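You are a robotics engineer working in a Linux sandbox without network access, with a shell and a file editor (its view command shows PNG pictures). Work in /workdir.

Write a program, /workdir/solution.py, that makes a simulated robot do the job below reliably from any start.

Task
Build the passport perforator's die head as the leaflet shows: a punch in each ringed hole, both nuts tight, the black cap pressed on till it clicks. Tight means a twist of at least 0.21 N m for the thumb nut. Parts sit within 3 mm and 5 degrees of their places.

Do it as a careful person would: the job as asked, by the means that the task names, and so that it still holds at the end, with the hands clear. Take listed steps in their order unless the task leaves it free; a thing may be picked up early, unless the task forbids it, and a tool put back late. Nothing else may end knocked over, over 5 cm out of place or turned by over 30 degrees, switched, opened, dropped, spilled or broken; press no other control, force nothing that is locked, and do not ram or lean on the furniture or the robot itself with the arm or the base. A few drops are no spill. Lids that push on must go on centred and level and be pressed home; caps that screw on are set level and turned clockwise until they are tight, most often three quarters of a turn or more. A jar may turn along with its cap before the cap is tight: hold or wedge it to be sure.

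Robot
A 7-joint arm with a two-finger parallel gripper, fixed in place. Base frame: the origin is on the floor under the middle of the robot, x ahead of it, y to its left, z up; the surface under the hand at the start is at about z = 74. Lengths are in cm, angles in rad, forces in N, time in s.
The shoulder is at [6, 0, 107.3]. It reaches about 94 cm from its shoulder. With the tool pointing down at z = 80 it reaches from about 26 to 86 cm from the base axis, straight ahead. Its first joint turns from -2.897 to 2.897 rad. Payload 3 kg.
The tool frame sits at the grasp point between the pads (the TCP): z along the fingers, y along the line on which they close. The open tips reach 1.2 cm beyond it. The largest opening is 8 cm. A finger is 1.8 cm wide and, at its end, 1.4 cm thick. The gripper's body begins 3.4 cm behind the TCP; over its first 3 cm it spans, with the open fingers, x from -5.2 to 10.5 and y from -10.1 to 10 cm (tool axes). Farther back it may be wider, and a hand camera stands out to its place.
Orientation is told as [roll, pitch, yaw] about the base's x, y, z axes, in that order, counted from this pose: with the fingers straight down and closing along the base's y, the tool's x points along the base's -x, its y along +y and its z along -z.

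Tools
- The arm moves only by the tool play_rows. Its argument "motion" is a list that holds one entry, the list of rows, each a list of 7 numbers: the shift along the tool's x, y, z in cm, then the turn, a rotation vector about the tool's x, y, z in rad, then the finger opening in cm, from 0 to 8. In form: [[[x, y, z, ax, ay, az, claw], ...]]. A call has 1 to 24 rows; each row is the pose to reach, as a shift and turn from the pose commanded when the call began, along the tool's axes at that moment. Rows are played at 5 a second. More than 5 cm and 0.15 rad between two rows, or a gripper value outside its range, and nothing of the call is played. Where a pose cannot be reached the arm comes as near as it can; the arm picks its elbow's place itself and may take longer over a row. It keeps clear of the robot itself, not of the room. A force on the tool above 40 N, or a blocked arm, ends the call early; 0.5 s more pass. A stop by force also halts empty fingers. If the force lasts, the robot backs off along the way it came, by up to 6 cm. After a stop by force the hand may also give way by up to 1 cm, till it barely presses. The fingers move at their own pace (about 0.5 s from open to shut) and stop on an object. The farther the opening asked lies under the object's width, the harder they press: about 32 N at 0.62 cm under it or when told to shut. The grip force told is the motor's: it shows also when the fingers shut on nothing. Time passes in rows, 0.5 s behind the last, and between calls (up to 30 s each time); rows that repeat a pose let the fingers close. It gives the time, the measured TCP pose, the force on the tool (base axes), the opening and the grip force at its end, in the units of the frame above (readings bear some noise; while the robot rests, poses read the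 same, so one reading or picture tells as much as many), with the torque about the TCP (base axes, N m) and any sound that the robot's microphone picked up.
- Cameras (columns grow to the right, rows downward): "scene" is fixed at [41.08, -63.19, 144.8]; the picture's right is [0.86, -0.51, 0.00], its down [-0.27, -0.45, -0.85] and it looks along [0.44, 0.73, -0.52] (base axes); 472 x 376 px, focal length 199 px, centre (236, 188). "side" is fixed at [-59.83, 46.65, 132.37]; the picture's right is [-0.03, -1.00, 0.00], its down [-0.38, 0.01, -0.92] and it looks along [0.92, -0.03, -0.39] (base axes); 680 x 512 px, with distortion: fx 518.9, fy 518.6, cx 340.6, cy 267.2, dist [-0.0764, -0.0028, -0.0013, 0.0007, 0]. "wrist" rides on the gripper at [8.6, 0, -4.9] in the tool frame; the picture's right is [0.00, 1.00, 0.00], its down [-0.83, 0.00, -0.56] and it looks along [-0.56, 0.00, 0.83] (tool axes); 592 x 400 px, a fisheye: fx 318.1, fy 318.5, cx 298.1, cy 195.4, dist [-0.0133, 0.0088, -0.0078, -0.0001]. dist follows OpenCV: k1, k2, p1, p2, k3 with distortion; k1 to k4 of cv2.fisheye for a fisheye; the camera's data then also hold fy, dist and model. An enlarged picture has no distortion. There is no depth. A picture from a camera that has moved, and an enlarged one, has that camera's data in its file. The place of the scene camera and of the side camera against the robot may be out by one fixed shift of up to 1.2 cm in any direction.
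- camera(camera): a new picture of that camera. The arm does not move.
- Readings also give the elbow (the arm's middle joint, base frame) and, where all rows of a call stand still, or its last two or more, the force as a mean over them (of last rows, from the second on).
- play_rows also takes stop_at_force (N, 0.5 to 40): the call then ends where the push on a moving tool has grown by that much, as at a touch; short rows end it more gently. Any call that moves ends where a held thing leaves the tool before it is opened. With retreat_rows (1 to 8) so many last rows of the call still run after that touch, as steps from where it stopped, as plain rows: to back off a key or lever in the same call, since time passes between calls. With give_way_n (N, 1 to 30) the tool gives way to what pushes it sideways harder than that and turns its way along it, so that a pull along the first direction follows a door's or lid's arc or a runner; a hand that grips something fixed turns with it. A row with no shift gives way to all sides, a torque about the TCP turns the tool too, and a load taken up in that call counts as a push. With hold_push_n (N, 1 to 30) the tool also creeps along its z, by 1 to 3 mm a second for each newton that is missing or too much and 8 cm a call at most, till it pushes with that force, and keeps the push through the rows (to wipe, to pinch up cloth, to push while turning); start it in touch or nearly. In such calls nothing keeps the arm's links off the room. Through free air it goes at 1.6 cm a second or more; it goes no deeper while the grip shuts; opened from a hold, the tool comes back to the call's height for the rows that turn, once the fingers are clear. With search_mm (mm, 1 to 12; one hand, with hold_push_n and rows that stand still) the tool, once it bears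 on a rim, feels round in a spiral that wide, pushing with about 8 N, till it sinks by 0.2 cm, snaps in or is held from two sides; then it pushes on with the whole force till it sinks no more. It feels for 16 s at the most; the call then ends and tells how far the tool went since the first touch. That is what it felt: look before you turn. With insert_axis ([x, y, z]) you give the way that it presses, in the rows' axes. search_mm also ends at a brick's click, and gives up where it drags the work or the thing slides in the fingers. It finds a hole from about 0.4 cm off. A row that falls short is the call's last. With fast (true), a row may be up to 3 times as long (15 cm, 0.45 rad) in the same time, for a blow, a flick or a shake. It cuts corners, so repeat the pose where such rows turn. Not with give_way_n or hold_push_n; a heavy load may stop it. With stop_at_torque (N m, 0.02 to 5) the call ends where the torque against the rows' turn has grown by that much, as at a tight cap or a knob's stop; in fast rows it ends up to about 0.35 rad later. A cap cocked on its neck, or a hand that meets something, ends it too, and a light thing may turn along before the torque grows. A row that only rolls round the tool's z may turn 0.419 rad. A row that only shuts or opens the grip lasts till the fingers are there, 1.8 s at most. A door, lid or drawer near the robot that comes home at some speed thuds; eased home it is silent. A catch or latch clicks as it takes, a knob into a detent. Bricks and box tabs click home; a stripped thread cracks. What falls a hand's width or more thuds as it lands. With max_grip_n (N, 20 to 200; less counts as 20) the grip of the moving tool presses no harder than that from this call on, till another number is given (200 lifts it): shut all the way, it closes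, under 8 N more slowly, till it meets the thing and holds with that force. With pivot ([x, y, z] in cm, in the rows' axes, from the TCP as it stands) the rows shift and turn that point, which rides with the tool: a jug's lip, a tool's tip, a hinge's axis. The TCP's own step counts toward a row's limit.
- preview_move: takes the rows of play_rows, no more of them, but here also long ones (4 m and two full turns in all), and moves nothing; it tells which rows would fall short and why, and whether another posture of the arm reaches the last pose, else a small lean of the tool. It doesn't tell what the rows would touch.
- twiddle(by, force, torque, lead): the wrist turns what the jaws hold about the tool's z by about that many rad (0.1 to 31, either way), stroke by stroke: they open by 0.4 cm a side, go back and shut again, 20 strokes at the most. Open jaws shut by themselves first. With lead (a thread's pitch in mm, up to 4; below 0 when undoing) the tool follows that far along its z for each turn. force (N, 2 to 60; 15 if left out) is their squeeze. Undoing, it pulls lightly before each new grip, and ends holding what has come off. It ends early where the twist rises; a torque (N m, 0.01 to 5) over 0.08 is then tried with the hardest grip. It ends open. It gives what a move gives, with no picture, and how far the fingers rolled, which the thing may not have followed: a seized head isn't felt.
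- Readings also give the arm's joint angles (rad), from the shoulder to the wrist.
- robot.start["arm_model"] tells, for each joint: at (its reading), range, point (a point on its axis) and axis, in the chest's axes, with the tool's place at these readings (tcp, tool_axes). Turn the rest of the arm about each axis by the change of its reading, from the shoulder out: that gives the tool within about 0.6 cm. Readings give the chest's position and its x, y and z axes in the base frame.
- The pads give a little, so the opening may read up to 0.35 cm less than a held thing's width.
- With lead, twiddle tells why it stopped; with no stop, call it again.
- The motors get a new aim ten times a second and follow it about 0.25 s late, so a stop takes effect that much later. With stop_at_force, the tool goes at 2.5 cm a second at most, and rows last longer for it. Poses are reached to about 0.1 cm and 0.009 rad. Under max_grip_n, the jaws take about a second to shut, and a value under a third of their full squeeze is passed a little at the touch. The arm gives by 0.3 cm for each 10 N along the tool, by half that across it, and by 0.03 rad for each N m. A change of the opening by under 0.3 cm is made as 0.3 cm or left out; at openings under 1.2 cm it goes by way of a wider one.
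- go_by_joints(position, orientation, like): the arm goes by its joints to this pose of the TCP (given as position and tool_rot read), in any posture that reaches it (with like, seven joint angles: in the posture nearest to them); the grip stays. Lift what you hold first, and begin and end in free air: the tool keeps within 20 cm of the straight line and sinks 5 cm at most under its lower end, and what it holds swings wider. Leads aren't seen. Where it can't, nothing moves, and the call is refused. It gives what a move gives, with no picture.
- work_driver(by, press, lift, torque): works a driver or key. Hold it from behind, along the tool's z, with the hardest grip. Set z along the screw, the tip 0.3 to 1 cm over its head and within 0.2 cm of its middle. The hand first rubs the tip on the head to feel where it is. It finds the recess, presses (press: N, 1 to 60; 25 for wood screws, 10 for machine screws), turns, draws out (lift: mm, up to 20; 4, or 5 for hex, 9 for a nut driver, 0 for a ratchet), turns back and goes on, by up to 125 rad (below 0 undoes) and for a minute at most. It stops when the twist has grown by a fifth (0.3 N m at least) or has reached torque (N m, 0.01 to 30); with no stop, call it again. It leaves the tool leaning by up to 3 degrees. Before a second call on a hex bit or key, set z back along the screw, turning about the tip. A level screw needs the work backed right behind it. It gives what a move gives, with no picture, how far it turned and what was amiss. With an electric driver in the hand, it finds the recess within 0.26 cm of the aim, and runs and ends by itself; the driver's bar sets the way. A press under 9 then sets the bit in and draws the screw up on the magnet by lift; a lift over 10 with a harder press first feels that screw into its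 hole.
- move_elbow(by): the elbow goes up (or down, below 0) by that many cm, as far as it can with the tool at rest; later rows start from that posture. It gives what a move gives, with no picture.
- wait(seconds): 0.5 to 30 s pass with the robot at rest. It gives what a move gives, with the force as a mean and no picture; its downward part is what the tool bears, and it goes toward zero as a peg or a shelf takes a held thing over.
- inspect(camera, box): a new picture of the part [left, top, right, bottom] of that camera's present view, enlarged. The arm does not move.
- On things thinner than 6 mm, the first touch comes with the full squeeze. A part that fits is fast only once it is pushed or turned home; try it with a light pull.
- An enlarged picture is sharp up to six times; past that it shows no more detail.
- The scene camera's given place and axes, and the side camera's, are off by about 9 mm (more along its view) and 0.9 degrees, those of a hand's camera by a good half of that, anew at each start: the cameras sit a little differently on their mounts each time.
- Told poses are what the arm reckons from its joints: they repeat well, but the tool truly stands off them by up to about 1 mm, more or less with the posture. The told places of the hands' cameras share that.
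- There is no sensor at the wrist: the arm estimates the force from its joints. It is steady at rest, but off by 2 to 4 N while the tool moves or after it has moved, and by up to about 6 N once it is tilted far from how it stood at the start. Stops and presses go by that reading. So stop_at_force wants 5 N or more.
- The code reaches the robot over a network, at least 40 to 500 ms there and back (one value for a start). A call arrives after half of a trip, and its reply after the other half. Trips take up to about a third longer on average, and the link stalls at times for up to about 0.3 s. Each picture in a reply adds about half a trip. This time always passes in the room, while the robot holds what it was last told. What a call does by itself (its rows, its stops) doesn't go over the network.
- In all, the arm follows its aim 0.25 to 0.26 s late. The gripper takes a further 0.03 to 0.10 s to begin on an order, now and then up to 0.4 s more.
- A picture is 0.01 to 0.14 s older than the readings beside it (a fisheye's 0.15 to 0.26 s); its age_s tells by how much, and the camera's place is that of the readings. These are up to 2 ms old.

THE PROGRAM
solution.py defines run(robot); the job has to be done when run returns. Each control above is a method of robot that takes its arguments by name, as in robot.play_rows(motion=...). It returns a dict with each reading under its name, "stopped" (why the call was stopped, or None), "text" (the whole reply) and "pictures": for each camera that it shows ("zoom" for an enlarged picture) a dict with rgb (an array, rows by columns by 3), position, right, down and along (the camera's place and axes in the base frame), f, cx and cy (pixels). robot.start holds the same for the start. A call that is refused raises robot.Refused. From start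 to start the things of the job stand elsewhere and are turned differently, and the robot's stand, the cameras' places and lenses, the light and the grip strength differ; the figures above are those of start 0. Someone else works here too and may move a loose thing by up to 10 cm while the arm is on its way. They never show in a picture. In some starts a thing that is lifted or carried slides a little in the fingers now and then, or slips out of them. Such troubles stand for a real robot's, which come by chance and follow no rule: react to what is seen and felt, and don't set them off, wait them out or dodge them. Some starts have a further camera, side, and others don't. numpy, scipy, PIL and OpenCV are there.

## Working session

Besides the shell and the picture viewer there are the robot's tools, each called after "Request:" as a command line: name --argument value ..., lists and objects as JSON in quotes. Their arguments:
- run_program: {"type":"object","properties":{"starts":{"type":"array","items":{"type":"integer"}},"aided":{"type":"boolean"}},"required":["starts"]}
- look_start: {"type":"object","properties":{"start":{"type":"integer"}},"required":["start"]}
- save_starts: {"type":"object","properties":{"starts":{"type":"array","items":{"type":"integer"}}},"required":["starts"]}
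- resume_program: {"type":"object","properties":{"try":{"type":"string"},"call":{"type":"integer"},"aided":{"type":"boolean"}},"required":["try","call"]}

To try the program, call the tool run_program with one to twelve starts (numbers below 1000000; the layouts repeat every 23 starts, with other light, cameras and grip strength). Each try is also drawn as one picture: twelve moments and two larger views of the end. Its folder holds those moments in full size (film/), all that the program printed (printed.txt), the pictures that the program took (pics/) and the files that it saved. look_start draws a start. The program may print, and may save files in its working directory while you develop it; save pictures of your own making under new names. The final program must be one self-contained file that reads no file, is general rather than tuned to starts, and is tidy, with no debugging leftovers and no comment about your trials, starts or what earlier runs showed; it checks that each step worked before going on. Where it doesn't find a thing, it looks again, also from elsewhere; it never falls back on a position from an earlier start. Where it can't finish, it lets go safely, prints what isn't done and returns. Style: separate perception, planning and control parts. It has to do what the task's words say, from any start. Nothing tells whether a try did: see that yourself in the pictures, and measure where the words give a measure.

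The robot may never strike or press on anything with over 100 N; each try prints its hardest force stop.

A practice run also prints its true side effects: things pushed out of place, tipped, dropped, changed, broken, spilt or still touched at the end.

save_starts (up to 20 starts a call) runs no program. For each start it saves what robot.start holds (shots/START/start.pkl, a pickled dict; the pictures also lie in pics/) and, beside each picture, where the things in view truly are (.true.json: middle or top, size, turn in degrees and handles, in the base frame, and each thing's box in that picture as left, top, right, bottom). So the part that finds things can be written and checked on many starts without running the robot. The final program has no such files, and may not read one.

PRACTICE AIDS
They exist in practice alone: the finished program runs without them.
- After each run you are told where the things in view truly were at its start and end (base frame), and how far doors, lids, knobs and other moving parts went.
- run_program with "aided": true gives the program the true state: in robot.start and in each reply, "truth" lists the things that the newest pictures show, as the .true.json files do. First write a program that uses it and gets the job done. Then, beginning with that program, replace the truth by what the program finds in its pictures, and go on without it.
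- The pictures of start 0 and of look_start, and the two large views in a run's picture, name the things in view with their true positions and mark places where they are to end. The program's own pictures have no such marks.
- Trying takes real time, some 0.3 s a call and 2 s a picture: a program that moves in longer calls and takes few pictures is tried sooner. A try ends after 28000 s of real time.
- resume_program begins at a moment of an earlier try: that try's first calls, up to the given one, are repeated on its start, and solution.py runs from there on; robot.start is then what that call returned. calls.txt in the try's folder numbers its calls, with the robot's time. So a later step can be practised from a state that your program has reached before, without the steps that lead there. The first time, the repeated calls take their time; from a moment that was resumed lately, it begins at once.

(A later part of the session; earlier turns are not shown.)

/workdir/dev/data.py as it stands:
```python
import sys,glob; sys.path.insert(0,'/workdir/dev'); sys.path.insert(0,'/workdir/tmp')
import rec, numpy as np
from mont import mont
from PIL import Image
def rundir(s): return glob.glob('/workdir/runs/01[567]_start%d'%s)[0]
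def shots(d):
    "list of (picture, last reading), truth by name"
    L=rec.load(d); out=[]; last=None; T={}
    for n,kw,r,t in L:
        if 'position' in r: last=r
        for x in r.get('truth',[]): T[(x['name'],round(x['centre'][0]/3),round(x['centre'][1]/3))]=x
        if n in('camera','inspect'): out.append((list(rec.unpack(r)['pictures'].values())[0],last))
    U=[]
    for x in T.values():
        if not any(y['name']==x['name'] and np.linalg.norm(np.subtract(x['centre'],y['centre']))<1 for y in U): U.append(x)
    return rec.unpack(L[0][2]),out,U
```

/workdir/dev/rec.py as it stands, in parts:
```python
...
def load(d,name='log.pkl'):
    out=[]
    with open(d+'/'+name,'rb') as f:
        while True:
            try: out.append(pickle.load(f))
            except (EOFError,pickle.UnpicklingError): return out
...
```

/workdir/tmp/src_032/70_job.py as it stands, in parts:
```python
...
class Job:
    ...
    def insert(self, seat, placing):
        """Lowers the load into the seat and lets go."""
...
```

```bash
cd /workdir && cat src/55_plan.py
```

```text
ROUND_GRIPS = {SPRING: [(1.9, 2.0), (0.6, 2.0)], PUNCH: [(3.3, 1.3)], NUT: [(1.05, 2.8)], CAP: [(1.05, 2.8)],
               BACKING_PLATE: [(1.33, 1.6)]}
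FINGER_ROOM = 1.0
LEAST_DOWN = 0.3


@dataclass
class Grasp:
    """A hand pose at a part, and the part's width there; in a rough grasp the part may turn between the pads."""
    tool: Pose
    width: float
    rough: bool = False

    def fits(self, gap):
        """Whether fingers that have shut to this gap hold the part."""
        return (0.25 if self.rough else self.width - 0.4) < gap < self.width + 0.3


@dataclass
class Load:
    """A part in the hand; the grip is its pose in the tool's frame, and misses count how often it didn't go home."""
    thing: Thing
    grip: Pose
    width: float
    misses: int = 0


@dataclass
class Placing:
    """A pose for the load, and how far over it the fingers have to let go."""
    goal: Pose
    drop: float


def cheapest(options, further_cost):
    """Of (cost, option) pairs, the best with the further cost added, and its whole cost."""
    best, least = None, np.inf
    for cost, option in sorted(options, key=lambda pair: pair[0]):
        if cost >= least - 0.15:
            break
        cost += further_cost(option)
        if cost < least:
            best, least = option, cost
    return best, least


def slant_cost(axes):
    """A cost for a hand that doesn't point down, the more so with the camera low."""
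    if axes[2, 2] > -LEAST_DOWN or axes[2, 0] < -0.65:
        return np.inf
    return np.arccos(min(1, -axes[2, 2])) * 2.2 + 1.2 * max(0, -axes[2, 0]) + 2 * abs(axes[2, 1])


def round_grasps(thing):
    """Grasps across a round part or shank, with their costs."""
    first = np.arctan2(thing.pose.R[2, 1], thing.pose.R[2, 0])
    standing = abs(thing.pose.R[2, 2]) > 0.9
    rolls = (0, -0.15, 0.15) if standing and thing.shape in (SPRING, NUT, CAP) else (0,)
    for yaw, pitch, roll in itertools.product(first + np.arange(24) * np.pi / 12, np.arange(48) * np.pi / 24, rolls):
        axes = hand_axes(yaw, pitch, roll)
        world = thing.pose.R @ axes
        if slant_cost(world) == np.inf or abs(world[2, 1]) > 0.45:
            continue
        asides = (0, 0.45 * np.sign(world[2, 0])) if abs(world[2, 0]) > 0.2 else (0,)
        for (height, width), depth, aside in itertools.product(ROUND_GRIPS[thing.shape], (0.4, 0.6, 0.8, 1.05), asides):
            cost = slant_cost(world) + 8 * abs(roll) + depth + 2 * abs(aside)
            yield cost, Grasp(thing.pose @ Pose(height * UP - axes @ (-aside, 0, depth), axes), width)


def rough_grasps(thing):
    """Grasps from any side, to take a small part out from between others, with their costs."""
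    cloud, axis = thing.cloud(), thing.pose.R[:, 2]
    first = np.arctan2(axis[1], axis[0])
    for skew, pitch in itertools.product(np.arange(24) * np.pi / 12, np.arange(-0.6, 0.61, 0.2)):
        axes, ahead = hand_axes(first + skew, pitch), hand_axes(first + skew)[:, 0]
        lowest = cloud[:, 2].min() + 1.2 * np.cos(pitch) + 0.9 * abs(np.sin(pitch))
        for aside, lift in itertools.product(np.arange(-1.6, 1.61, 0.4), (0.08, 0.3, 0.6)):
            tool = Pose((*(thing.middle + aside * ahead - 0.7 * axes[:, 2])[:2], lowest + lift), axes)
            x, y, z = tool.inverse()(cloud).T
            between, pinched = y[abs(x) < 1.0], y[(abs(x) < 0.75) & (z < 1.0)]
            if len(pinched) > 0.08 * len(y) and np.ptp(pinched) > 0.8 * np.ptp(between):
                cost = 9 + slant_cost(axes) - 3 * len(pinched) / len(y) + 1.5 * abs(np.sin(2 * skew)) * np.hypot(*axis[:2])
                yield cost, Grasp(tool.shifted(axes[:, 1] * (between.min() + between.max()) / 2), np.ptp(between), rough=True)


def flat_grasps(thing):
    """Grasps across a plate's width, with their costs; the hand may be more upright than the plate."""
    thickness = thing.shape.solids[0].high[2]
    slant = np.arcsin(thing.pose.R[2, 1])
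    rolls = np.linspace(0, -slant, int(abs(slant) / 0.045) + 1)
    for end, pitch, roll in itertools.product((0, np.pi), np.arange(-0.75, 0.76, 0.15), rolls):
        axes = turn((roll, 0, 0)) @ hand_axes(end, pitch)
        tips = 1.2 * np.cos(pitch) + 0.9 * abs(np.sin(pitch)) - PLATE_WIDTH / 2 * abs(np.sin(roll))
        for along, bite in itertools.product(np.arange(-6.5, 6.6, 0.5), {thickness - 0.13, 0.47, 0.36, 0.27}):
            cost = 1.5 * abs(pitch) + 4 * abs(roll) + 0.12 * along ** 2 + 0.6 / bite
            yield cost, Grasp(thing.pose @ Pose((along, 0, thickness - bite + tips), axes), PLATE_WIDTH)


def face_grasps(thing):
    """Grasps by the faces of a plate that stands on a long edge, with their costs."""
    thickness, upper = thing.shape.solids[0].high[2], np.sign(thing.pose.R[2, 1])
    for end, pitch, roll in itertools.product((0, np.pi), (-0.3, 0, 0.3), np.arange(-0.45, 0.46, 0.15)):
        axes = turn((roll - upper * np.pi / 2, 0, 0)) @ hand_axes(end, pitch)
        for along, depth in itertools.product(range(-6, 7), (-0.3, 0.2, 0.7)):
            cost = slant_cost(thing.pose.R @ axes) + 4 * abs(roll) + 0.12 * along ** 2 + 3 - depth
            yield cost, Grasp(thing.pose @ Pose((along, upper * (PLATE_WIDTH / 2 - depth), thickness / 2), axes), thickness)


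def grasps(thing, rough=False):
    """All grasps of a part, with their costs; the rough ones only if asked for."""
    families = [round_grasps] * (thing.shape in ROUND_GRIPS) + ([rough_grasps] * rough if thing.shape.round else [flat_grasps, face_grasps])
    return [(cost, grasp) for family in families for cost, grasp in family(thing) if grasp.tool.R[2, 2] < -LEAST_DOWN]


def squeezed(grip, shape):
    """The grip once the pads have squared and centred the part."""
    axis = grip.R[:, 2]
    squared = unit(axis * ([0, 1, 0] if abs(axis[1]) > 0.7 else [1, 0, 1]))
    grip = Pose(R=turn(np.cross(axis, squared))) @ grip
    return grip.shifted([0, -grip(UP * shape.height / 2)[1], 0])


def box_gaps(boxes, points):
    """The distance of each point (a column) from the nearest box."""
    squares = [(np.maximum(np.maximum(box.low[:, None] - points, points - box.high[:, None]), 0) ** 2).sum(0) for box in boxes]
    return np.sqrt(np.min(squares, axis=0))


BODY_BOXES = [box.grown(0.25) for box in HAND_BOXES]
BODY_CORNERS = np.vstack([box.corners() for box in BODY_BOXES])


def hand_height(tool, gap, load=None):
    """How far the hand, with its load if given, is over the table."""
    x, y, z = abs(tool.R[2])
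    lowest = min((BODY_CORNERS @ tool.R[2]).min(), -0.9 * x - (gap / 2 + 1.45) * y - 1.2 * z)
    if load:
        lowest = min(lowest, (load.grip(load.thing.shape.cloud) @ tool.R[2]).min())
    return tool.p[2] + lowest - TABLE


class Planner:
    """Finds hand poses and paths that the arm reaches and that keep clear of the given things."""

    HOVER = 6.0
    SHUT_FINGER = finger_boxes(0)[1::2]

    def __init__(self, kinematics, things, start):
        self.kinematics, self.things, self.start = kinematics, things, start
        clouds = [thing.pose(LEAFLET.solids[0].grown(0.4).surface(1.2)) if thing.shape is LEAFLET else thing.cloud() for thing in things]
        self.points = np.ascontiguousarray(np.vstack(clouds).T)
        self.tree = cKDTree(self.points.T)

    def clearance(self, tool, gap, enough):
        """The least room between the hand and any thing, as far as it is less than enough."""
        x, y, z = local = tool.R.T @ (self.points - tool.p[:, None])
        np.abs(y, out=y)
        by_body = (z < enough - 3.1) & (y < enough + 10.7) & (x > -5.8 - enough) & (x < enough + 11.7)
        by_fingers = (z < enough + 1.2) & (y < enough + gap / 2 + 2.8) & (abs(x) < enough + 1.1)
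        return min(box_gaps(BODY_BOXES, local[:, by_body]).min(initial=enough),
                   box_gaps(self.SHUT_FINGER, local[:, by_fingers] - [[0], [gap / 2], [0]]).min(initial=enough))

    def load_clearance(self, tool, load, enough):
        local = (tool @ load.grip).inverse()(self.points.T)
        near = local[abs(local).max(1) < load.thing.shape.radius + load.thing.shape.height + enough]
        return min(solid.distance(near).min(initial=enough) for solid in load.thing.shape.solids)

    def room(self, tool, gap, load, enough=2.2):
        """The least room round the hand and its load, if it has one."""
        return min(self.clearance(tool, gap, enough), self.load_clearance(tool, load, enough) if load else enough)

    def strain(self, tool):
        """A cost for the arm's posture; infinite where it doesn't reach or the forearm comes near anything."""
        joints = self.kinematics.solve(tool)
        if joints is None:
            return np.inf
        forearm = np.linspace(*self.kinematics.forward(joints)[1][[3, 5]], 6)
        if forearm[:, 2].min() < TABLE + 9 or self.tree.query(forearm, distance_upper_bound=7.8)[0].min() < np.inf:
            return np.inf
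        stretch = ramp(joints[3], 0.95, self.kinematics.ELBOW_BEND)
        return 0.8 * stretch + 0.5 * ramp(abs(joints[2]), 0.2, 0.9) + 0.5 * ramp(abs(joints[4]), 0.5, 2.0)

    def travel(self, tool):
        return 0.06 * abs(self.kinematics.spin(tool) - self.kinematics.spin(self.start))

    def descent_cost(self, tool, gap, rise):
        """A cost for coming straight down to a pose; infinite where that can't be done."""
        height = hand_height(tool, gap)
        if height < 0.04 or (room := self.clearance(tool, gap, 0.8)) < 0.06:
            return np.inf
        room = min(room, *(self.clearance(tool.raised(lift), gap, 0.8) for lift in (1.2, rise / 2, rise)))
        if room < 0.06 or (strain := self.strain(tool)) == np.inf:
            return np.inf
        return 0.25 / room - 0.25 / 0.8 + 2 * ramp(height, 0.11, 0.04) + strain + self.strain(tool.raised(rise)) / 2

    def grasp(self, thing, use_cost, failed=(), rough=False):
        """The best grasp, or None, and its cost; use_cost rates a load for what follows, and failed hand poses count against it."""
        options = [(cost + self.travel(grasp.tool) + sum(grasp.tool.distance(pose) + 3 * grasp.tool.angle(pose) < 1.5 for pose in failed), grasp)
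                   for cost, grasp in grasps(thing, rough)]
        uses, least_gap = {}, 0.12 if thing.shape.round else 0.25

        def further_cost(grasp):
            grip = grasp.tool.inverse() @ thing.pose
            gap = grasp.width + FINGER_ROOM
            kind = tuple(np.round([*grip.p, *grip.R[:, 2], 0 if thing.shape.round else grip.R[0, 0]], 2))
            if uses.get(kind) == np.inf or (cost := self.descent_cost(grasp.tool, gap, self.HOVER)) == np.inf:
                return np.inf
            if kind not in uses:
                passed = np.vstack([grip(thing.shape.cloud) - lift * grasp.tool.R[2] for lift in (0, 0.7, 1.4)])
                fits = box_gaps(finger_boxes(gap)[:2] + BODY_BOXES[:4], passed.T).min() > least_gap
                uses[kind] = use_cost(Load(thing, grip, grasp.width)) if fits else np.inf
            return cost + uses[kind]

        return cheapest(options, further_cost)

    def placing(self, load, goals, entry, most_drop):
        """The best way to bring the load straight down to one of the goals, or None, and its cost."""
        back = load.grip.inverse()
        costs = [(slant_cost(goal.R @ back.R) + self.travel(goal @ back), goal) for goal in goals]
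        options = [(cost + 0.5 * drop, Placing(goal, drop)) for cost, goal in costs for drop in np.arange(0, most_drop + 0.01, 0.15)]
        return cheapest(options, lambda placing: self.descent_cost((placing.goal @ back).raised(placing.drop),
                                                                   load.width + FINGER_ROOM, entry - placing.drop + 2.5))

    def stowings(self, load, spots):
        """Ways to set the load down on the spots, the most upright first: each with its tilt and the pose in which it then rests."""
        shape = load.thing.shape
        extras = (0,) if shape is PUNCH else (0, 0.22) if shape.round else (0, 0.25, 1.15)
        for rest, extra in itertools.product([0, *RESTING_TILTS.get(shape, [])], extras):
            yaws = np.arange(0, 2 * np.pi, np.pi / 4 if shape.round else np.pi) if rest + extra else [0]
            for spot, yaw in itertools.product(spots, yaws):
                placing, _ = self.placing(load, alike(spot @ resting(shape, rest + extra, yaw), shape, 24), 3.5, 0.6)
                if placing:
                    yield rest + extra, placing, spot @ resting(shape, rest, yaw)

    def slides(self, plate, table):
        """Shifts that bring a plate to where it lies flat and can be grasped, with their costs; small things may be pushed aside."""
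        flat = Thing(plate.shape, Pose.level(*plate.middle[:2], TABLE, plate.pose.yaw))
        handiest = [grasp.tool for _, grasp in sorted(flat_grasps(flat), key=lambda option: option[0])[:80:2]]
        for heading in flat.pose.yaw + np.arange(16) * np.pi / 8:
            met = set()
            for length in np.arange(1.0, 14.1):
                shift = length * turn(heading * UP)[:, 0]
                met |= {thing for thing in self.things if thing.reached(plate.pose(plate.shape.core) + shift, 0.15)}
                if not all(thing.shape.round for thing in met) or table.inset(flat.cloud() + shift) < 0:
                    break
                if not any(thing.reached(flat.cloud() + shift, -0.2) for thing in self.things if thing not in met) and any(
                        self.descent_cost(tool.shifted(shift), PLATE_WIDTH + 2 * FINGER_ROOM, self.HOVER) < np.inf for tool in handiest):
                    yield 0.2 * length + 2 * len(met), shift
                    break

    def dragging(self, plate, table):
        """The best way to drag a plate free with the shut fingers on it, or None: their pose and the shift."""
        cloud = plate.cloud()
        top = cloud[np.linalg.norm((cloud - plate.middle)[:, :2], axis=1) < 1.3][:, 2].max()
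        touches = [Pose((*plate.middle[:2], top), hand_axes(plate.pose.yaw + yaw, pitch)) @ Pose(-1.3 * UP)
                   for yaw in np.arange(8) * np.pi / 4 for pitch in (0, -0.25, 0.25, -0.5, 0.5)]
        options = [(cost + slant_cost(tool.R), (tool, shift)) for cost, shift in self.slides(plate, table) for tool in touches]

        def further_cost(option):
            tool, shift = option
            sunken = shift + (TABLE + plate.shape.height - top) * UP
            return sum(self.descent_cost(tool.shifted(way), 0, self.HOVER) for way in (0, shift / 2, sunken)) / 3

        return cheapest(options, further_cost)[0]

    def route(self, end, gap, load=None):
        """Poses from the start to the end, clear of everything; or None."""
        direct = self.arch(self.start, end, gap, load)
        if direct:
            return direct
        first, last = (self.sidestep(pose, gap, load) for pose in (self.start, end))
        middle = self.arch(first, last, gap, load)
        return middle and straight(self.start, first) + middle + straight(last, end)

    def sidestep(self, pose, gap, load):
        """A pose to which the hand can go straight from this one, and that has the most room over it."""
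        needed = min(self.room(pose, gap, load), 1.0) - 0.1

        def cost(near):
            if self.strain(near) == np.inf or any(self.room(step, gap, load) < needed for step in straight(pose, near, 1.0)):
                return np.inf
            return 0.05 * pose.distance(near) - min(self.room(near.raised(lift), gap, load) for lift in range(0, 19, 3))

        return min([pose, *(pose.shifted(shift) for reach in (3, 6, 10) for shift in circle(reach, 0, count=10)[0])], key=cost)

    def arch(self, start, end, gap, load):
        """Poses from one to another that go up, over or round everything, and down; or None."""
        kinematics = self.kinematics
        first, last = kinematics.polar(start), kinematics.polar(end)
        lowest = max(pose.p[2] + 5.0 - hand_height(pose, gap, load) for pose in (start, end))
        level, widest = max(first[2], last[2], lowest), max(first[0], last[0])
        ends = [(pose, min(self.room(pose, gap, load), 1.0) - 0.1) for pose in (start, end)]

        def passable(pose):
            needed = min(2.2, *(0.8 * end_room + 0.25 * pose.distance(near) for near, end_room in ends))
            return self.room(pose, gap, load) >= needed and hand_height(pose, gap, load) > 0.5

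        def via(polar, rise, pull, righted):
            radius, bearing, _, spin, *slant = polar
            turned = [np.clip(spin, kinematics.low[6], kinematics.high[6])] if righted else [spin, *slant]
            return kinematics.from_polar(max(min(radius, widest - pull), 38 + righted), bearing, level + rise, *turned)

        for detour in sorted(itertools.product((0, 2, 5, 9, 15, 24), (0, 6, 13, 21, 30), (0, 7)), key=sum):
            vias = [via(first, *detour), via(last, *detour)]
            legs = [(a, b) for a, b in zip([start, *vias], [*vias, end]) if a.distance(b) + a.angle(b) > 0.01]
            path = [pose for a, b in legs for pose in kinematics.sweep(a, b) + [b]] or [end]
            if all(map(passable, path)) and all(self.strain(pose) < np.inf for pose in vias + path[1::3]):
                return path
        return None

    def headroom(self, joints, goal, gap, load):
        """How far the hand has to go up before the arm may change from one posture to another; None if that doesn't help."""
        path = [self.kinematics.forward(between)[0] for between in np.linspace(joints, goal, 8)]
        for lift in (0, 3, 6, 10, 15):
            if all(self.room(pose.raised(lift), gap, load) > 1.8 and hand_height(pose.raised(lift), gap, load) > 1.8 for pose in path):
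                return lift
        return None

    def viewpoints(self, centre, distance, gap):
        """Hand poses from which the camera sees a place from several sides."""
        poses = []
        for spin, lean in ((-3.0, 0.15), (-1.5, 0.4), (0.0, 0.45), (1.4, 0.35)):
            axes = hand_axes(self.kinematics.bearing(centre) - spin, CAMERA_SLANT - lean)
            pose = Pose(centre - axes @ (CAMERA_PLACE + distance * CAMERA_AHEAD), axes)
            inward = unit((self.kinematics.points[0] - centre) * [1, 1, 0])
            nearby = (pose.shifted(inward * pull + UP * rise) for pull, rise in ((0, 0), (-8, 0), (7, 3), (14, 6), (21, 9)))
            poses += itertools.islice((p for p in nearby if self.strain(p) < 0.8 and self.clearance(p, gap, 2.0) > 1.9), 1)
        return poses if self.kinematics.spin(self.start) < -0.8 else poses[::-1]

    def free_spots(self, shape, table, near):
        """Level poses on the table with room round them for a part and the fingers, the handiest first."""
        outline = shape.bounds.grown(2.5).surface(1.5)
        outline = outline[outline[:, 2] == outline[:, 2].min()]
        taken = cKDTree(self.points[:2].T)
        bearings = self.kinematics.bearing(near) + np.arange(-1.2, 1.21, 0.06)
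        yaws = (0,) if shape.round else np.arange(4) * np.pi / 4
        spots = [Pose.level(*self.kinematics.from_polar(radius, bearing, 0, 0).p[:2], TABLE, bearing + yaw)
                 for radius in range(42, 75, 4) for bearing in bearings for yaw in yaws]
        spots.sort(key=lambda spot: np.linalg.norm(spot.p - near))
        return (spot for spot in spots if table.inset(spot(outline)) > 0 and taken.query(spot(outline)[:, :2])[0].min() > 1.2)
```

```bash
cd /workdir && cat dev/stops.py; cat dev/wrap.py; ls runs | tr '\n' ' '; cat tmp/f1.py
```

```text
"force stops of tries: prefix"
import sys,glob; sys.path.insert(0,'/workdir/dev')
import rec,numpy as np,re
for d in sorted(glob.glob('/workdir/runs/'+sys.argv[1]+'*')):
    L=rec.load(d); tr=open(d+'/trace.txt').read().splitlines()
    for i,(n,kw,r,t) in enumerate(L):
        if 'passed its limit' in (r.get('stopped') or ''):
            ctx=[re.sub(' +',' ',l)[:70] for l in tr if ' > ' in l and int(l.split()[0])<i][-2:]
            print(d[14:],i,re.search(r'at \d+ N',r['stopped'])[0],'rows',len(kw['motion'][0]) if 'motion' in kw else n,'gap',L[i-1][2].get('finger_gap'),r['finger_gap'],ctx)

# ---------------- dev wrapper (not part of the final program) ----------------
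import sys as _sys, time as _time, traceback as _tb, pickle as _pk, json as _js, os as _os
_sys.path.insert(0,'/workdir/dev')
import rec as _rec
np.set_printoptions(precision=2,suppress=True,linewidth=250)
cv2.setNumThreads(1)
_C=_js.load(open('/workdir/dev/cfg.json')); _C={**_C,**_C.get(_os.getcwd().split('start')[-1],{})}; _rng=np.random.default_rng(abs(hash(_os.getcwd()))%2**31)
_T=open('trace.txt','w'); _S={'r':None,'t':0,'depth':0,'fits':open('fits.pkl','wb'),'states':open('states.pkl','wb'),'drop':None,'prints':0,'drops':0}
_N={'stack':'die shoe','punch':'die punch','spring':'urethane spring','cap':'strike cap','plate rest':'die plate rest'}
_SH={s.name:s for s in (SHOE,BLOCK,REST,LEAFLET,*PLATES,SPRING,NUT,CAP,PUNCH)}
def _f(x):
    if isinstance(x,Pose): return '%s/%s'%(x.p,np.array(hand_angles(x.R)) if x.R[2,2]<-.3 else turn_vector(x.R))
    if isinstance(x,Thing): return '%s@%s'%(x.shape.name,x.pose.p)+('T%.2f'%x.pose.tilt if x.pose.tilt>.05 else '')
    if isinstance(x,Seat): return '%s%s'%(x.shape.name,np.array(x.place))
    if isinstance(x,Placing): return 'drop %.2f %s'%(x.drop,_f(x.goal))
    if isinstance(x,Grasp): return 'w%.1f %s'%(x.width,_f(x.tool))
    if isinstance(x,float): return '%.2f'%x
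    if isinstance(x,list): return '%dv'%len(x) if x and isinstance(x[0],View) else ''
    if callable(x): return '.'
    return str(x)[:60]
def _log(*a): print('%4d %6.1f'%(_S['r'].n,_S['r'].time),' '*_S['depth'],*a,file=_T,flush=True)
def _wrap(cls,name,pre=True,post=None):
    f=getattr(cls,name)
    def g(self,*a,**k):
        if pre: _log('>',name,*map(_f,a))
        _S['depth']+=1
        try: r=f(self,*a,**k)
        except Mishap as e:
            if not getattr(e,'seen',0): e.seen=1; _log('MISHAP',*e.args)
            raise
        finally: _S['depth']-=1
        if post: post(self,r,*a,**k)
        return r
    setattr(cls,name,g)
def _truth(shape,pose):
    mid=pose(UP*(4.5 if shape.height>8 else shape.height/2))
    c=[mid-x['centre'] for x in (_S['r'].truth or []) if x['name']==_N.get(shape.name,shape.name)]
    return min(c,key=np.linalg.norm) if c else ''
_fit=Matcher.fit
def _fit2(self,pose,doubt):
    p,r=_fit(self,pose,doubt); f=_sys._getframe(1); caller=f.f_code.co_name
    if caller=='<listcomp>': caller=f.f_back.f_code.co_name
    if caller in('locate','still_there','track_stack','track_load'):
        _log({'still_there':'chk','track_load':'load'}.get(caller,'fit'),self.shape.name,'%.2f'%r,'d',p.p-pose.p,turn_vector(p.R@pose.R.T),'err',_truth(self.shape,p))
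        _pk.dump(dict(n=_S['r'].n,caller=caller,shape=self.shape.name,views=[v.n for v in self.views],prior=(pose.p,pose.R),pose=(p.p,p.R),doubt=doubt,axes=self.axes,rating=r,others=[(t.shape.name,t.pose.p,t.pose.R) for t in self.others],mount=(self.views[0].mount.pose.p,self.views[0].mount.pose.R,self.views[0].mount.balance)),_S['fits']); _S['fits'].flush()
    return p,r
Matcher.fit=_fit2
_vi=View.__init__
def _vi2(self,*a): _vi(self,*a); self.n=_S['r'].n
View.__init__=_vi2
def _tt(t): return (t.shape.name,t.pose.p,t.pose.R)
def _dump(kind,**k):
    j=_S['job']; sc=j.scene; m=j.eye.mount; L=j.arm.load
    _pk.dump(dict(k,kind=kind,n=_S['r'].n,things=[_tt(t) for t in sc.things],seated=[sc.things.index(t) for t in sc.seated],table=sc.table and dict(vars(sc.table)),mount=(m.pose.p,m.pose.R,m.balance),
        load=L and (_tt(L.thing),L.grip.p,L.grip.R,L.width),claw=j.arm.claw,aim=(j.arm.aim.p,j.arm.aim.R),middle=j.hand.middle_bearing,step=_S.get('step',0)),_S['states']); _S['states'].flush()
_rv=Scene.revise
def _rv2(self,views,centre,radius):
    _dump('revise',views=[v.n for v in views],centre=centre,radius=radius); old=list(self.things); _rv(self,views,centre,radius)
    _log('revised: gone',*[_f(t) for t in old if t not in self.things],'| new',*['%s err %s'%(_f(t),_truth(t.shape,t.pose)) for t in self.things if t not in old],'| missing',[s.name for s in self.missing()])
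    for s in self.parts_missing(): _log('   truth',[(x['centre'],x['tilt']) for x in (_S['r'].truth or []) if x['name']==_N.get(s.name,s.name) and not any(np.linalg.norm(t.middle-x['centre'])<.6 for t in self.all(s))])
Scene.revise=_rv2
def _scene(self,r,*a,**k): _log('scene',len(self.things),'missing',[s.name for s in self.missing()],*[_f(t) for t in self.things])
def _arm_drop(s,r,thing,*a,**k):
    if r and _rng.random()<_C.get('drop',{}).get(thing.shape.name,0) and _S['drops']<_C.get('most',99) and _S.get('last')!=_S['step']: _S['drop']=_rng.uniform(*_C.get('range',(0,1.2)))
_play=Arm.play
def _play2(self,path,claw=None,**k):
    if _S['drop'] is not None and self.load and _sys._getframe(1).f_code.co_name=='go':
        u,_S['drop']=_S['drop'],None; _S['drops']+=1; _S['last']=_S['step']; n=min(len(path)-1,int(u*len(path))); a=max(0,n-12)
        if a: _play(self,path[:a])
        P=(path+[path[-1]]*4)[a:n+3]; steps=[self.aim.inverse()@p for p in P]
        self.read(self.robot.play_rows(motion=[[np.r_[s.p,turn_vector(s.R),0 if i<n-a else self.load.width+1.2].tolist() for i,s in enumerate(steps)]])); self.aim=self.pose
        _log('DROP',self.load.thing.shape.name,'u %.2f'%u,_f(path[n])); self.read(self.robot.play_rows(motion=[[[0]*7]])); raise Mishap('dropped on purpose')
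    return _play(self,path,claw,**k)
Arm.play=_play2
for _n in('fill','run_down','tighten','press_cap','confirm','insert','strokes','make_room'): _wrap(Job,_n)
_wrap(Scene,'check_top',pre=False,post=lambda s,r,*a:r or _log('EMPTY SEAT'))
_wrap(Job,'sight',post=lambda s,r,*a:_log('=',_f(r),'grip',_f(s.arm.load.grip)))
_wrap(Job,'gauge',pre=False,post=lambda s,r,*a:_log('gauge %.2f'%r))
_wrap(Job,'fetch',pre=False); _wrap(Handler,'pick',post=_arm_drop)
for _n in('take','drag_free','set_aside','recover','look_round','release','search_table'): _wrap(Handler,_n)
_wrap(Handler,'go',pre=False,post=lambda s,r,*a:_log('went',_f(s.arm.pose),'e',s.arm.pose.p-a[0].p,'q',np.array(s.arm.joints)[[2,3,4,6]]))
_wrap(Scene,'survey',pre=False,post=_scene); _wrap(Scene,'find_stack')
_wrap(Arm,'feel',pre=False,post=lambda s,r,*a:_log('feel e',s.pose.p-a[0].p,(s.stopped or '')[:50]))
_wrap(Arm,'line_up',pre=False,post=lambda s,r,*a:_log('lined',s.pose.p-a[0].p,turn_vector(s.pose.R@a[0].R.T)*10))
_wrap(Arm,'swing',pre=False,post=lambda s,r,*a:_log('swung') if _S['r'].n>45 else 0)
_wrap(Scene,'move_stack',pre=False,post=lambda s,r,*a:_log('stack',a[0].shape.name,a[1].p,'%.3f'%a[1].yaw,'err',_truth(a[0].shape,a[1])))
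_wrap(Arm,'wipe',post=lambda s,r,*a:_log('wiped',_f(s.pose),s.stopped)); _wrap(Arm,'wiggle'); _wrap(Arm,'set_fingers',pre=False,post=lambda s,r,*a:_log('fingers',a[0],s.gap))
_wrap(Arm,'twiddle',pre=False,post=lambda s,r,*a,**k:_log('twiddle',s.stopped))
_rc=Handler.recover
def _rc2(self,place): _dump('recover',place=place); _S['drop']=None; return _rc(self,place)
Handler.recover=_rc2
_ps=Job.persist
def _steal(j):
    sc=j.scene; things,seated=list(sc.things),list(sc.seated); p=sc.top(); p=p[_rng.integers(len(p))]; keep=p.pose
    try:
        if j.hand.pick(p,lambda L:0):
            to=j.base(HOLDER).pose((_rng.uniform(-4,4),_rng.uniform(-1,1),0))-keep.p; _S['drop']=None
            j.arm.move(j.arm.aim.shifted((to[0],to[1],-1.6))); j.arm.load=None; j.arm.set_fingers(3.0); j.arm.move(j.arm.aim.raised(5)); _log('DROP stolen punch')
    except Mishap: j.arm.load=None; j.arm.set_fingers(3.0); j.arm.move(j.arm.aim.raised(5)); _log('DROP stolen punch slipped')
    p.pose=keep; sc.things,sc.seated,sc.held=things,seated,[]
def _cycles(j,count):
    import re
    A=j.arm; res={}; keep=ROUND_GRIPS[BACKING_PLATE]; rel=j.hand.release; seat=SEATS[12]; mode=[None]
    def release(rise):
        if mode[0] and A.load.thing.shape is BACKING_PLATE and A.aim.p[2]>TABLE+7:
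            if mode[0]=='rest': A.play([A.aim.raised(z) for z in (-.08,-.16,-.16)])
            w=A.load.width; A.play([A.aim],w+1); s=A.stopped; res.setdefault(mode[0]+('' if (w>3)==(mode[0]=='flat') else '?'),[]).append(int(re.search(r'at (\d+) N',s)[1]) if s else 0); _log('RELEASED',mode[0],s)
        rel(rise)
    j.hand.release=release
    for k in range(count):
        kind=('flat','shank','rest')[k%3]; mode[0]=None; ROUND_GRIPS[BACKING_PLATE]=keep; P=j.base(BACKING_PLATE)
        try:
            if j.hand.pick(P,j.hand.stowing_cost(P)): j.hand.set_aside()
        except Mishap as m: j.hand.recover(m.place)
        if kind=='flat': ROUND_GRIPS.pop(BACKING_PLATE)
        mode[0]=kind
        try: _ps(j,partial(j.fill,seat))
        except Mishap: break
    for k,v in res.items(): print(k,v)
def _ps2(self,step):
    if _C.get('cycles') and _S.get('step',0)==14: _cycles(self,_C['cycles']); raise Mishap('dev stop')
    if _S.get('step',0)>=_C.get('stop',99): raise Mishap('dev stop')
    if _S.get('step',0) in _C.get('steal',()): _steal(self)
    _dump('step')
    try: _ps(self,step)
    except Mishap: raise
    except Exception: print(_tb.format_exc()[-900:]); raise
    _S['step']=_S.get('step',0)+1
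Job.persist=_ps2
def _restore(j,st):
    sc=j.scene; T=lambda n,p,R:Thing(_SH[n],Pose(p,R)); sc.things=[T(*t) for t in st['things']]; sc.seated=[sc.things[i] for i in st['seated']]
    sc.table=TableTop.__new__(TableTop); vars(sc.table).update(st['table']); m=j.eye.mount; m.pose=Pose(*st['mount'][:2]); m.balance=st['mount'][2]
    j.arm.claw=st['claw']; j.arm.aim=Pose(*st['aim']); j.hand.middle_bearing=st['middle']; _S['step']=st['step']; rest=j.steps()[st['step']:]; j.steps=lambda:rest
    if st['load']: t,p,R,w=st['load']; j.arm.load=Load(T(*t),Pose(p,R),w); sc.held=[j.arm.load.thing]
    if st['kind']=='recover': j.hand.recover(st['place'])
def run(robot):
    _S['r']=r=_rec.Rec(robot); t=_time.time(); c=_time.process_time()
    try:
        st=None
        if _C.get('resume'):
            d='/workdir/runs/'+_C['resume']; st=[s for s in _rec.load(d,'states.pkl') if s['n']==_C['call'] and s['kind']!='revise'][0]
            r.start={**_pk.load(open(d+'/log.pkl','rb'))[2],**{k:v for k,v in r.start.items() if k!='arm_model'}}
        _S['job']=j=Job(r)
        if st: _restore(j,st)
        j.run()
    except Exception: print(_tb.format_exc()[-900:])
    print('calls %d sim %.0f real %.0f cpu %.0f drops %d'%(r.n,r.time,_time.time()-t,_time.process_time()-c,_S['drops']),'MB',__import__('resource').getrusage(0).ru_maxrss//1024)
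002_start1 004_start0 005_start0 006_start0 007_start0 008_start0 009_start0 010_start0 011_start0 012_start0 013_start0 014_start0 015_start0 015_start1 015_start2 015_start3 015_start4 015_start5 015_start6 015_start7 016_start10 016_start11 016_start12 016_start13 016_start14 016_start15 016_start16 016_start17 016_start18 016_start19 016_start8 016_start9 017_start20 017_start21 017_start22 018_start2 018_start4 019_start4 020_start15 020_start16 020_start17 020_start2 020_start4 020_start5 021_start13 021_start17 021_start18 021_start19 021_start2 021_start20 021_start4 021_start5 022_start0 022_start3 023_start1 023_start11 023_start12 023_start14 023_start21 023_start22 023_start6 023_start7 023_start8 023_start9 024_start1 024_start10 024_start11 024_start12 024_start15 024_start21 024_start22 024_start6 024_start7 024_start8 025_start12 026_start12 027_start11 028_start10 029_start10 030_start30 030_start31 030_start32 030_start33 030_start34 030_start35 030_start36 030_start37 030_start38 030_start39 031_start1 031_start13 031_start17 031_start2 031_start34 031_start35 031_start38 031_start4 031_start5 031_start6 032_start40 032_start41 032_start42 032_start43 032_start44 032_start45 032_start46 032_start47 032_start48 032_start49 033_start13 033_start34 033_start36 033_start43 034_start13 034_start34 034_start36 034_start43 034_start9 "forces when the fingers open on the backing plate"
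import sys,glob,re; sys.path.insert(0,'/workdir/dev')
from lib import *
import rec
for d in sorted(glob.glob('/workdir/runs/'+sys.argv[1]+'*')):
    try: L=rec.load(d)
    except Exception as e: continue
    prev=None
    for i,(n,kw,r,t) in enumerate(L):
        if not isinstance(r,dict) or 'position' not in r: continue
        if n=='play_rows' and prev and len(kw['motion'][0])==1 and 1.45<prev['finger_gap']<1.66 and kw['motion'][0][0][6]>2 and prev['position'][2]>82:
            T=toolpose(prev); tips=min(T(b.corners())[:,2].min() for b in finger_boxes(1.6)[:2]); tips2=min(T(b.corners())[:,2].min() for b in finger_boxes(2.6)[:2]); m=re.search(r'mean force: (.*)',r['text'])
            print(d[14:],i,'tips %.2f %.2f'%(tips-81.5,tips2-81.5),np.round(hand_angles(T.R)[1:],2),'Fz',prev['ft_force'][2],'mean',m and m.group(1),'dz %.2f'%(r['position'][2]-prev['position'][2]),'STOP' if r.get('stopped') else '')
        prev=r
```

```bash
cd /workdir && export OMP_NUM_THREADS=1 OPENBLAS_NUM_THREADS=1; python dev/stops.py 0[23] 2>&1 | cut -c1-220; cat > tmp/f4.py <<'E'
import sys,glob,re; sys.path.insert(0,'/workdir/dev')
from lib import *
import rec
for d in sorted(glob.glob('/workdir/runs/0[23]*')):
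    try: L=rec.load(d)
    except Exception: continue
    for i,(n,kw,r,t) in enumerate(L):
        if isinstance(r,dict) and 'passed its limit' in (r.get('stopped') or '') and n=='play_rows' and len(kw['motion'][0])==1:
            print(d[14:],i,r['stopped'][:150])
            for j in range(i-2,i+2):
                n2,kw2,r2,t2=L[j]
                if 'position' in r2: print('   ',j,n2,len(kw2.get('motion',[[]])[0]),r2['position'],np.round(r2['tool_rot'],2),'F',r2['ft_force'],'T',r2['wrist_torque'],'gap',r2['finger_gap'],r2['finger_force'],(r2.get('stopped') or '')[:30], [l for l in r2['text'].splitlines() if l.startswith('heard')])
E
python tmp/f4.py | cut -c1-230
```

```text
020_start17 275 at 40 N rows 12 gap 1.56 1.59 [' 267 437.0 > sight backing plate[0. 0. 6.9]', ' 269 441.2 > insert backing plate[0. 0. 6.9] drop 0.00 [35.1 51.67 80.']
021_start13 273 at 40 N rows 1 gap 1.54 2.62 [' 266 551.3 > insert backing plate[0. 0. 6.9] drop 0.00 [33.41 52.43 80', ' 272 561.8 > release 4.00']
021_start19 346 at 40 N rows go_by_joints gap 3.8 3.8 [' 340 615.8 > run_down 1', ' 343 619.0 > strokes thumb nut@[50.38 46.54 82.12] 34.19']
021_start4 340 at 47 N rows go_by_joints gap 3.74 3.74 [' 334 605.7 > run_down 1', ' 337 608.8 > strokes thumb nut@[41.68 48.77 82.27] 34.16']
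Traceback (most recent call last):
  File "/workdir/dev/stops.py", line 5, in <module>
    L=rec.load(d); tr=open(d+'/trace.txt').read().splitlines()
  File "/workdir/dev/rec.py", line 12, in load
    with open(d+'/'+name,'rb') as f:
         ~~~~^^^^^^^^^^^^^^^^^
FileNotFoundError: [Errno 2] No such file or directory: '/workdir/runs/022_start0/log.pkl'
021_start13 273 stopped in row 1: the force on the tool passed its limit at 40 N (the readings are from after the stop); the commanded pose is now the measured one
    271 play_rows 2 [33.41, 52.14, 85.54] [ 0.   -0.29  1.65] F [0.2, -0.9, -3.3] T [0.03, -0.02, -0.26] gap 1.54 36.9  []
    272 play_rows 12 [33.41, 52.14, 83.11] [ 0.   -0.29  1.65] F [0.1, -1.9, -4.1] T [0.29, -0.15, -0.03] gap 1.54 36.7  []
    273 play_rows 1 [33.46, 52.18, 83.1] [ 0.   -0.3   1.65] F [-0.5, 0.5, 0.0] T [0.27, -0.28, -0.19] gap 2.62 0.1 stopped in row 1: the force on []
    274 play_rows 3 [33.44, 52.09, 87.12] [ 0.   -0.3   1.65] F [-0.6, -0.9, 0.8] T [0.39, -0.16, -0.36] gap 2.55 0.0  []
023_start9 367 stopped in row 1: the force on the tool passed its limit at 40 N (the readings are from after the stop); the commanded pose is now the measured one
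    365 play_rows 2 [52.83, 58.89, 85.42] [-0.    0.01  2.59] F [1.3, -0.1, -4.8] T [0.07, 0.2, 0.06] gap 1.57 27.7  []
    366 play_rows 13 [52.85, 58.89, 82.87] [-0.    0.01  2.59] F [1.1, -3.2, -4.4] T [0.38, 0.13, 0.03] gap 1.57 27.6  []
    367 play_rows 1 [52.88, 58.89, 83.03] [-0.    0.01  2.59] F [0.2, -1.5, -0.7] T [0.24, 0.15, -0.08] gap 2.4 0.1 stopped in row 1: the force on []
    368 play_rows 3 [52.87, 58.98, 86.95] [-0.    0.01  2.59] F [1.3, -2.3, -0.3] T [0.24, 0.2, -0.1] gap 2.58 0.0  []
030_start36 280 stopped in row 1: the force on the tool passed its limit at 40 N (the readings are from after the stop); the commanded pose is now the measured one
    278 play_rows 2 [33.28, 52.7, 85.38] [0.   0.26 2.03] F [-0.6, -2.9, -2.9] T [0.47, -0.12, 0.09] gap 1.56 42.8  []
    279 play_rows 12 [33.22, 52.65, 83.05] [-0.    0.26  2.03] F [0.7, -1.2, -2.8] T [0.15, -0.06, 0.1] gap 1.56 42.9  []
    280 play_rows 1 [33.24, 52.67, 83.09] [0.   0.26 2.03] F [-0.9, -1.8, 1.0] T [0.05, -0.19, 0.11] gap 2.57 0.1 stopped in row 1: the force on []
    281 play_rows 3 [33.26, 52.71, 87.09] [-0.    0.26  2.03] F [-0.5, -1.9, -1.0] T [0.22, -0.11, -0.14] gap 2.57 0.0  []
031_start13 284 stopped in row 1: the force on the tool passed its limit at 40 N (the readings are from after the stop); the commanded pose is now the measured one
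    282 play_rows 2 [33.38, 52.77, 85.62] [0.   0.25 1.64] F [-0.2, -0.9, -4.3] T [0.31, -0.14, -0.18] gap 1.57 37.3  []
    283 play_rows 13 [33.32, 52.73, 83.04] [0.   0.26 1.64] F [-0.6, -0.2, -3.9] T [0.04, -0.16, -0.21] gap 1.57 36.8  []
    284 play_rows 1 [33.35, 52.82, 83.12] [0.   0.26 1.64] F [-0.9, 0.5, 0.7] T [-0.05, -0.3, -0.17] gap 1.96 0.1 stopped in row 1: the force on []
    285 play_rows 3 [33.36, 52.81, 87.14] [0.   0.26 1.64] F [1.0, 0.0, 0.5] T [-0.01, 0.11, -0.18] gap 2.55 0.0  []
031_start34 290 stopped in row 1: the force on the tool passed its limit at 77 N (the readings are from after the stop); the commanded pose is now the measured one
    288 play_rows 2 [41.91, 54.86, 85.53] [-0.    0.   -2.69] F [-1.3, 1.3, -2.1] T [0.01, -0.06, -0.06] gap 1.56 29.2  []
    289 play_rows 13 [41.84, 54.88, 82.86] [-0.    0.   -2.69] F [0.6, 2.3, -1.2] T [-0.09, 0.16, -0.04] gap 1.56 29.7  []
    290 play_rows 1 [41.83, 54.93, 82.96] [-0.    0.   -2.69] F [0.4, 0.5, 1.8] T [0.06, 0.13, 0.06] gap 2.55 0.2 stopped in row 1: the force on []
    291 play_rows 3 [41.87, 54.86, 86.86] [-0.01  0.01 -2.69] F [-0.5, 1.5, 1.1] T [-0.04, -0.01, 0.0] gap 2.6 0.0  []
032_start43 262 stopped in row 1: the force on the tool passed its limit at 40 N (the readings are from after the stop); the commanded pose is now the measured one
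    260 play_rows 2 [47.83, 44.0, 85.45] [-0.    0.    0.48] F [1.2, 1.2, -3.9] T [-0.05, 0.15, -0.09] gap 1.56 40.7  []
    261 play_rows 12 [47.81, 44.02, 83.09] [-0.    0.    0.47] F [0.9, 0.0, -2.7] T [0.06, -0.04, -0.1] gap 1.56 40.0  []
    262 play_rows 1 [47.82, 44.01, 83.11] [-0.   -0.    0.48] F [-0.5, 1.2, -0.6] T [-0.09, -0.05, -0.08] gap 2.11 0.0 stopped in row 1: the force on []
    263 play_rows 3 [47.83, 44.03, 87.12] [-0.    0.    0.48] F [-0.8, 1.4, -0.7] T [-0.05, -0.11, -0.23] gap 2.55 0.1  []
033_start43 280 stopped in row 1: the force on the tool passed its limit at 92 N (the readings are from after the stop); the commanded pose is now the measured one
    278 play_rows 2 [47.85, 44.08, 85.69] [ 0.   -0.01  1.75] F [-0.6, -0.7, -2.3] T [0.04, -0.03, -0.08] gap 1.56 40.3  []
    279 play_rows 13 [47.85, 44.09, 83.08] [ 0.   -0.01  1.75] F [-0.3, -0.3, -4.1] T [0.02, -0.03, 0.15] gap 1.56 40.0  []
    280 play_rows 1 [47.89, 44.15, 83.13] [ 0.   -0.01  1.75] F [-0.7, 0.7, 1.4] T [0.02, -0.11, 0.03] gap 2.55 0.0 stopped in row 1: the force on []
    281 play_rows 3 [47.91, 44.1, 87.09] [ 0.   -0.01  1.75] F [-1.8, 0.0, -0.1] T [0.06, -0.21, -0.03] gap 2.55 0.0  []
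034_start9 334 stopped in row 1: the force on the tool passed its limit at 40 N (the readings are from after the stop); the commanded pose is now the measured one
    332 play_rows 21 [52.79, 58.9, 84.07] [ 0.01  0.   -2.04] F [0.4, -0.8, -4.1] T [0.08, 0.17, 0.04] gap 1.57 28.0  []
    333 play_rows 7 [52.86, 58.86, 83.12] [ 0.    0.   -2.03] F [0.1, -2.9, -2.0] T [0.32, 0.16, -0.18] gap 1.57 28.1  []
    334 play_rows 1 [52.89, 58.87, 83.21] [ 0.01  0.   -2.03] F [-0.6, -0.7, 0.7] T [0.18, 0.22, -0.09] gap 1.95 0.1 stopped in row 1: the force on []
    335 play_rows 3 [52.84, 58.85, 87.17] [ 0.01  0.   -2.03] F [1.1, -1.5, -1.2] T [0.18, 0.31, -0.15] gap 2.58 0.0  []
```

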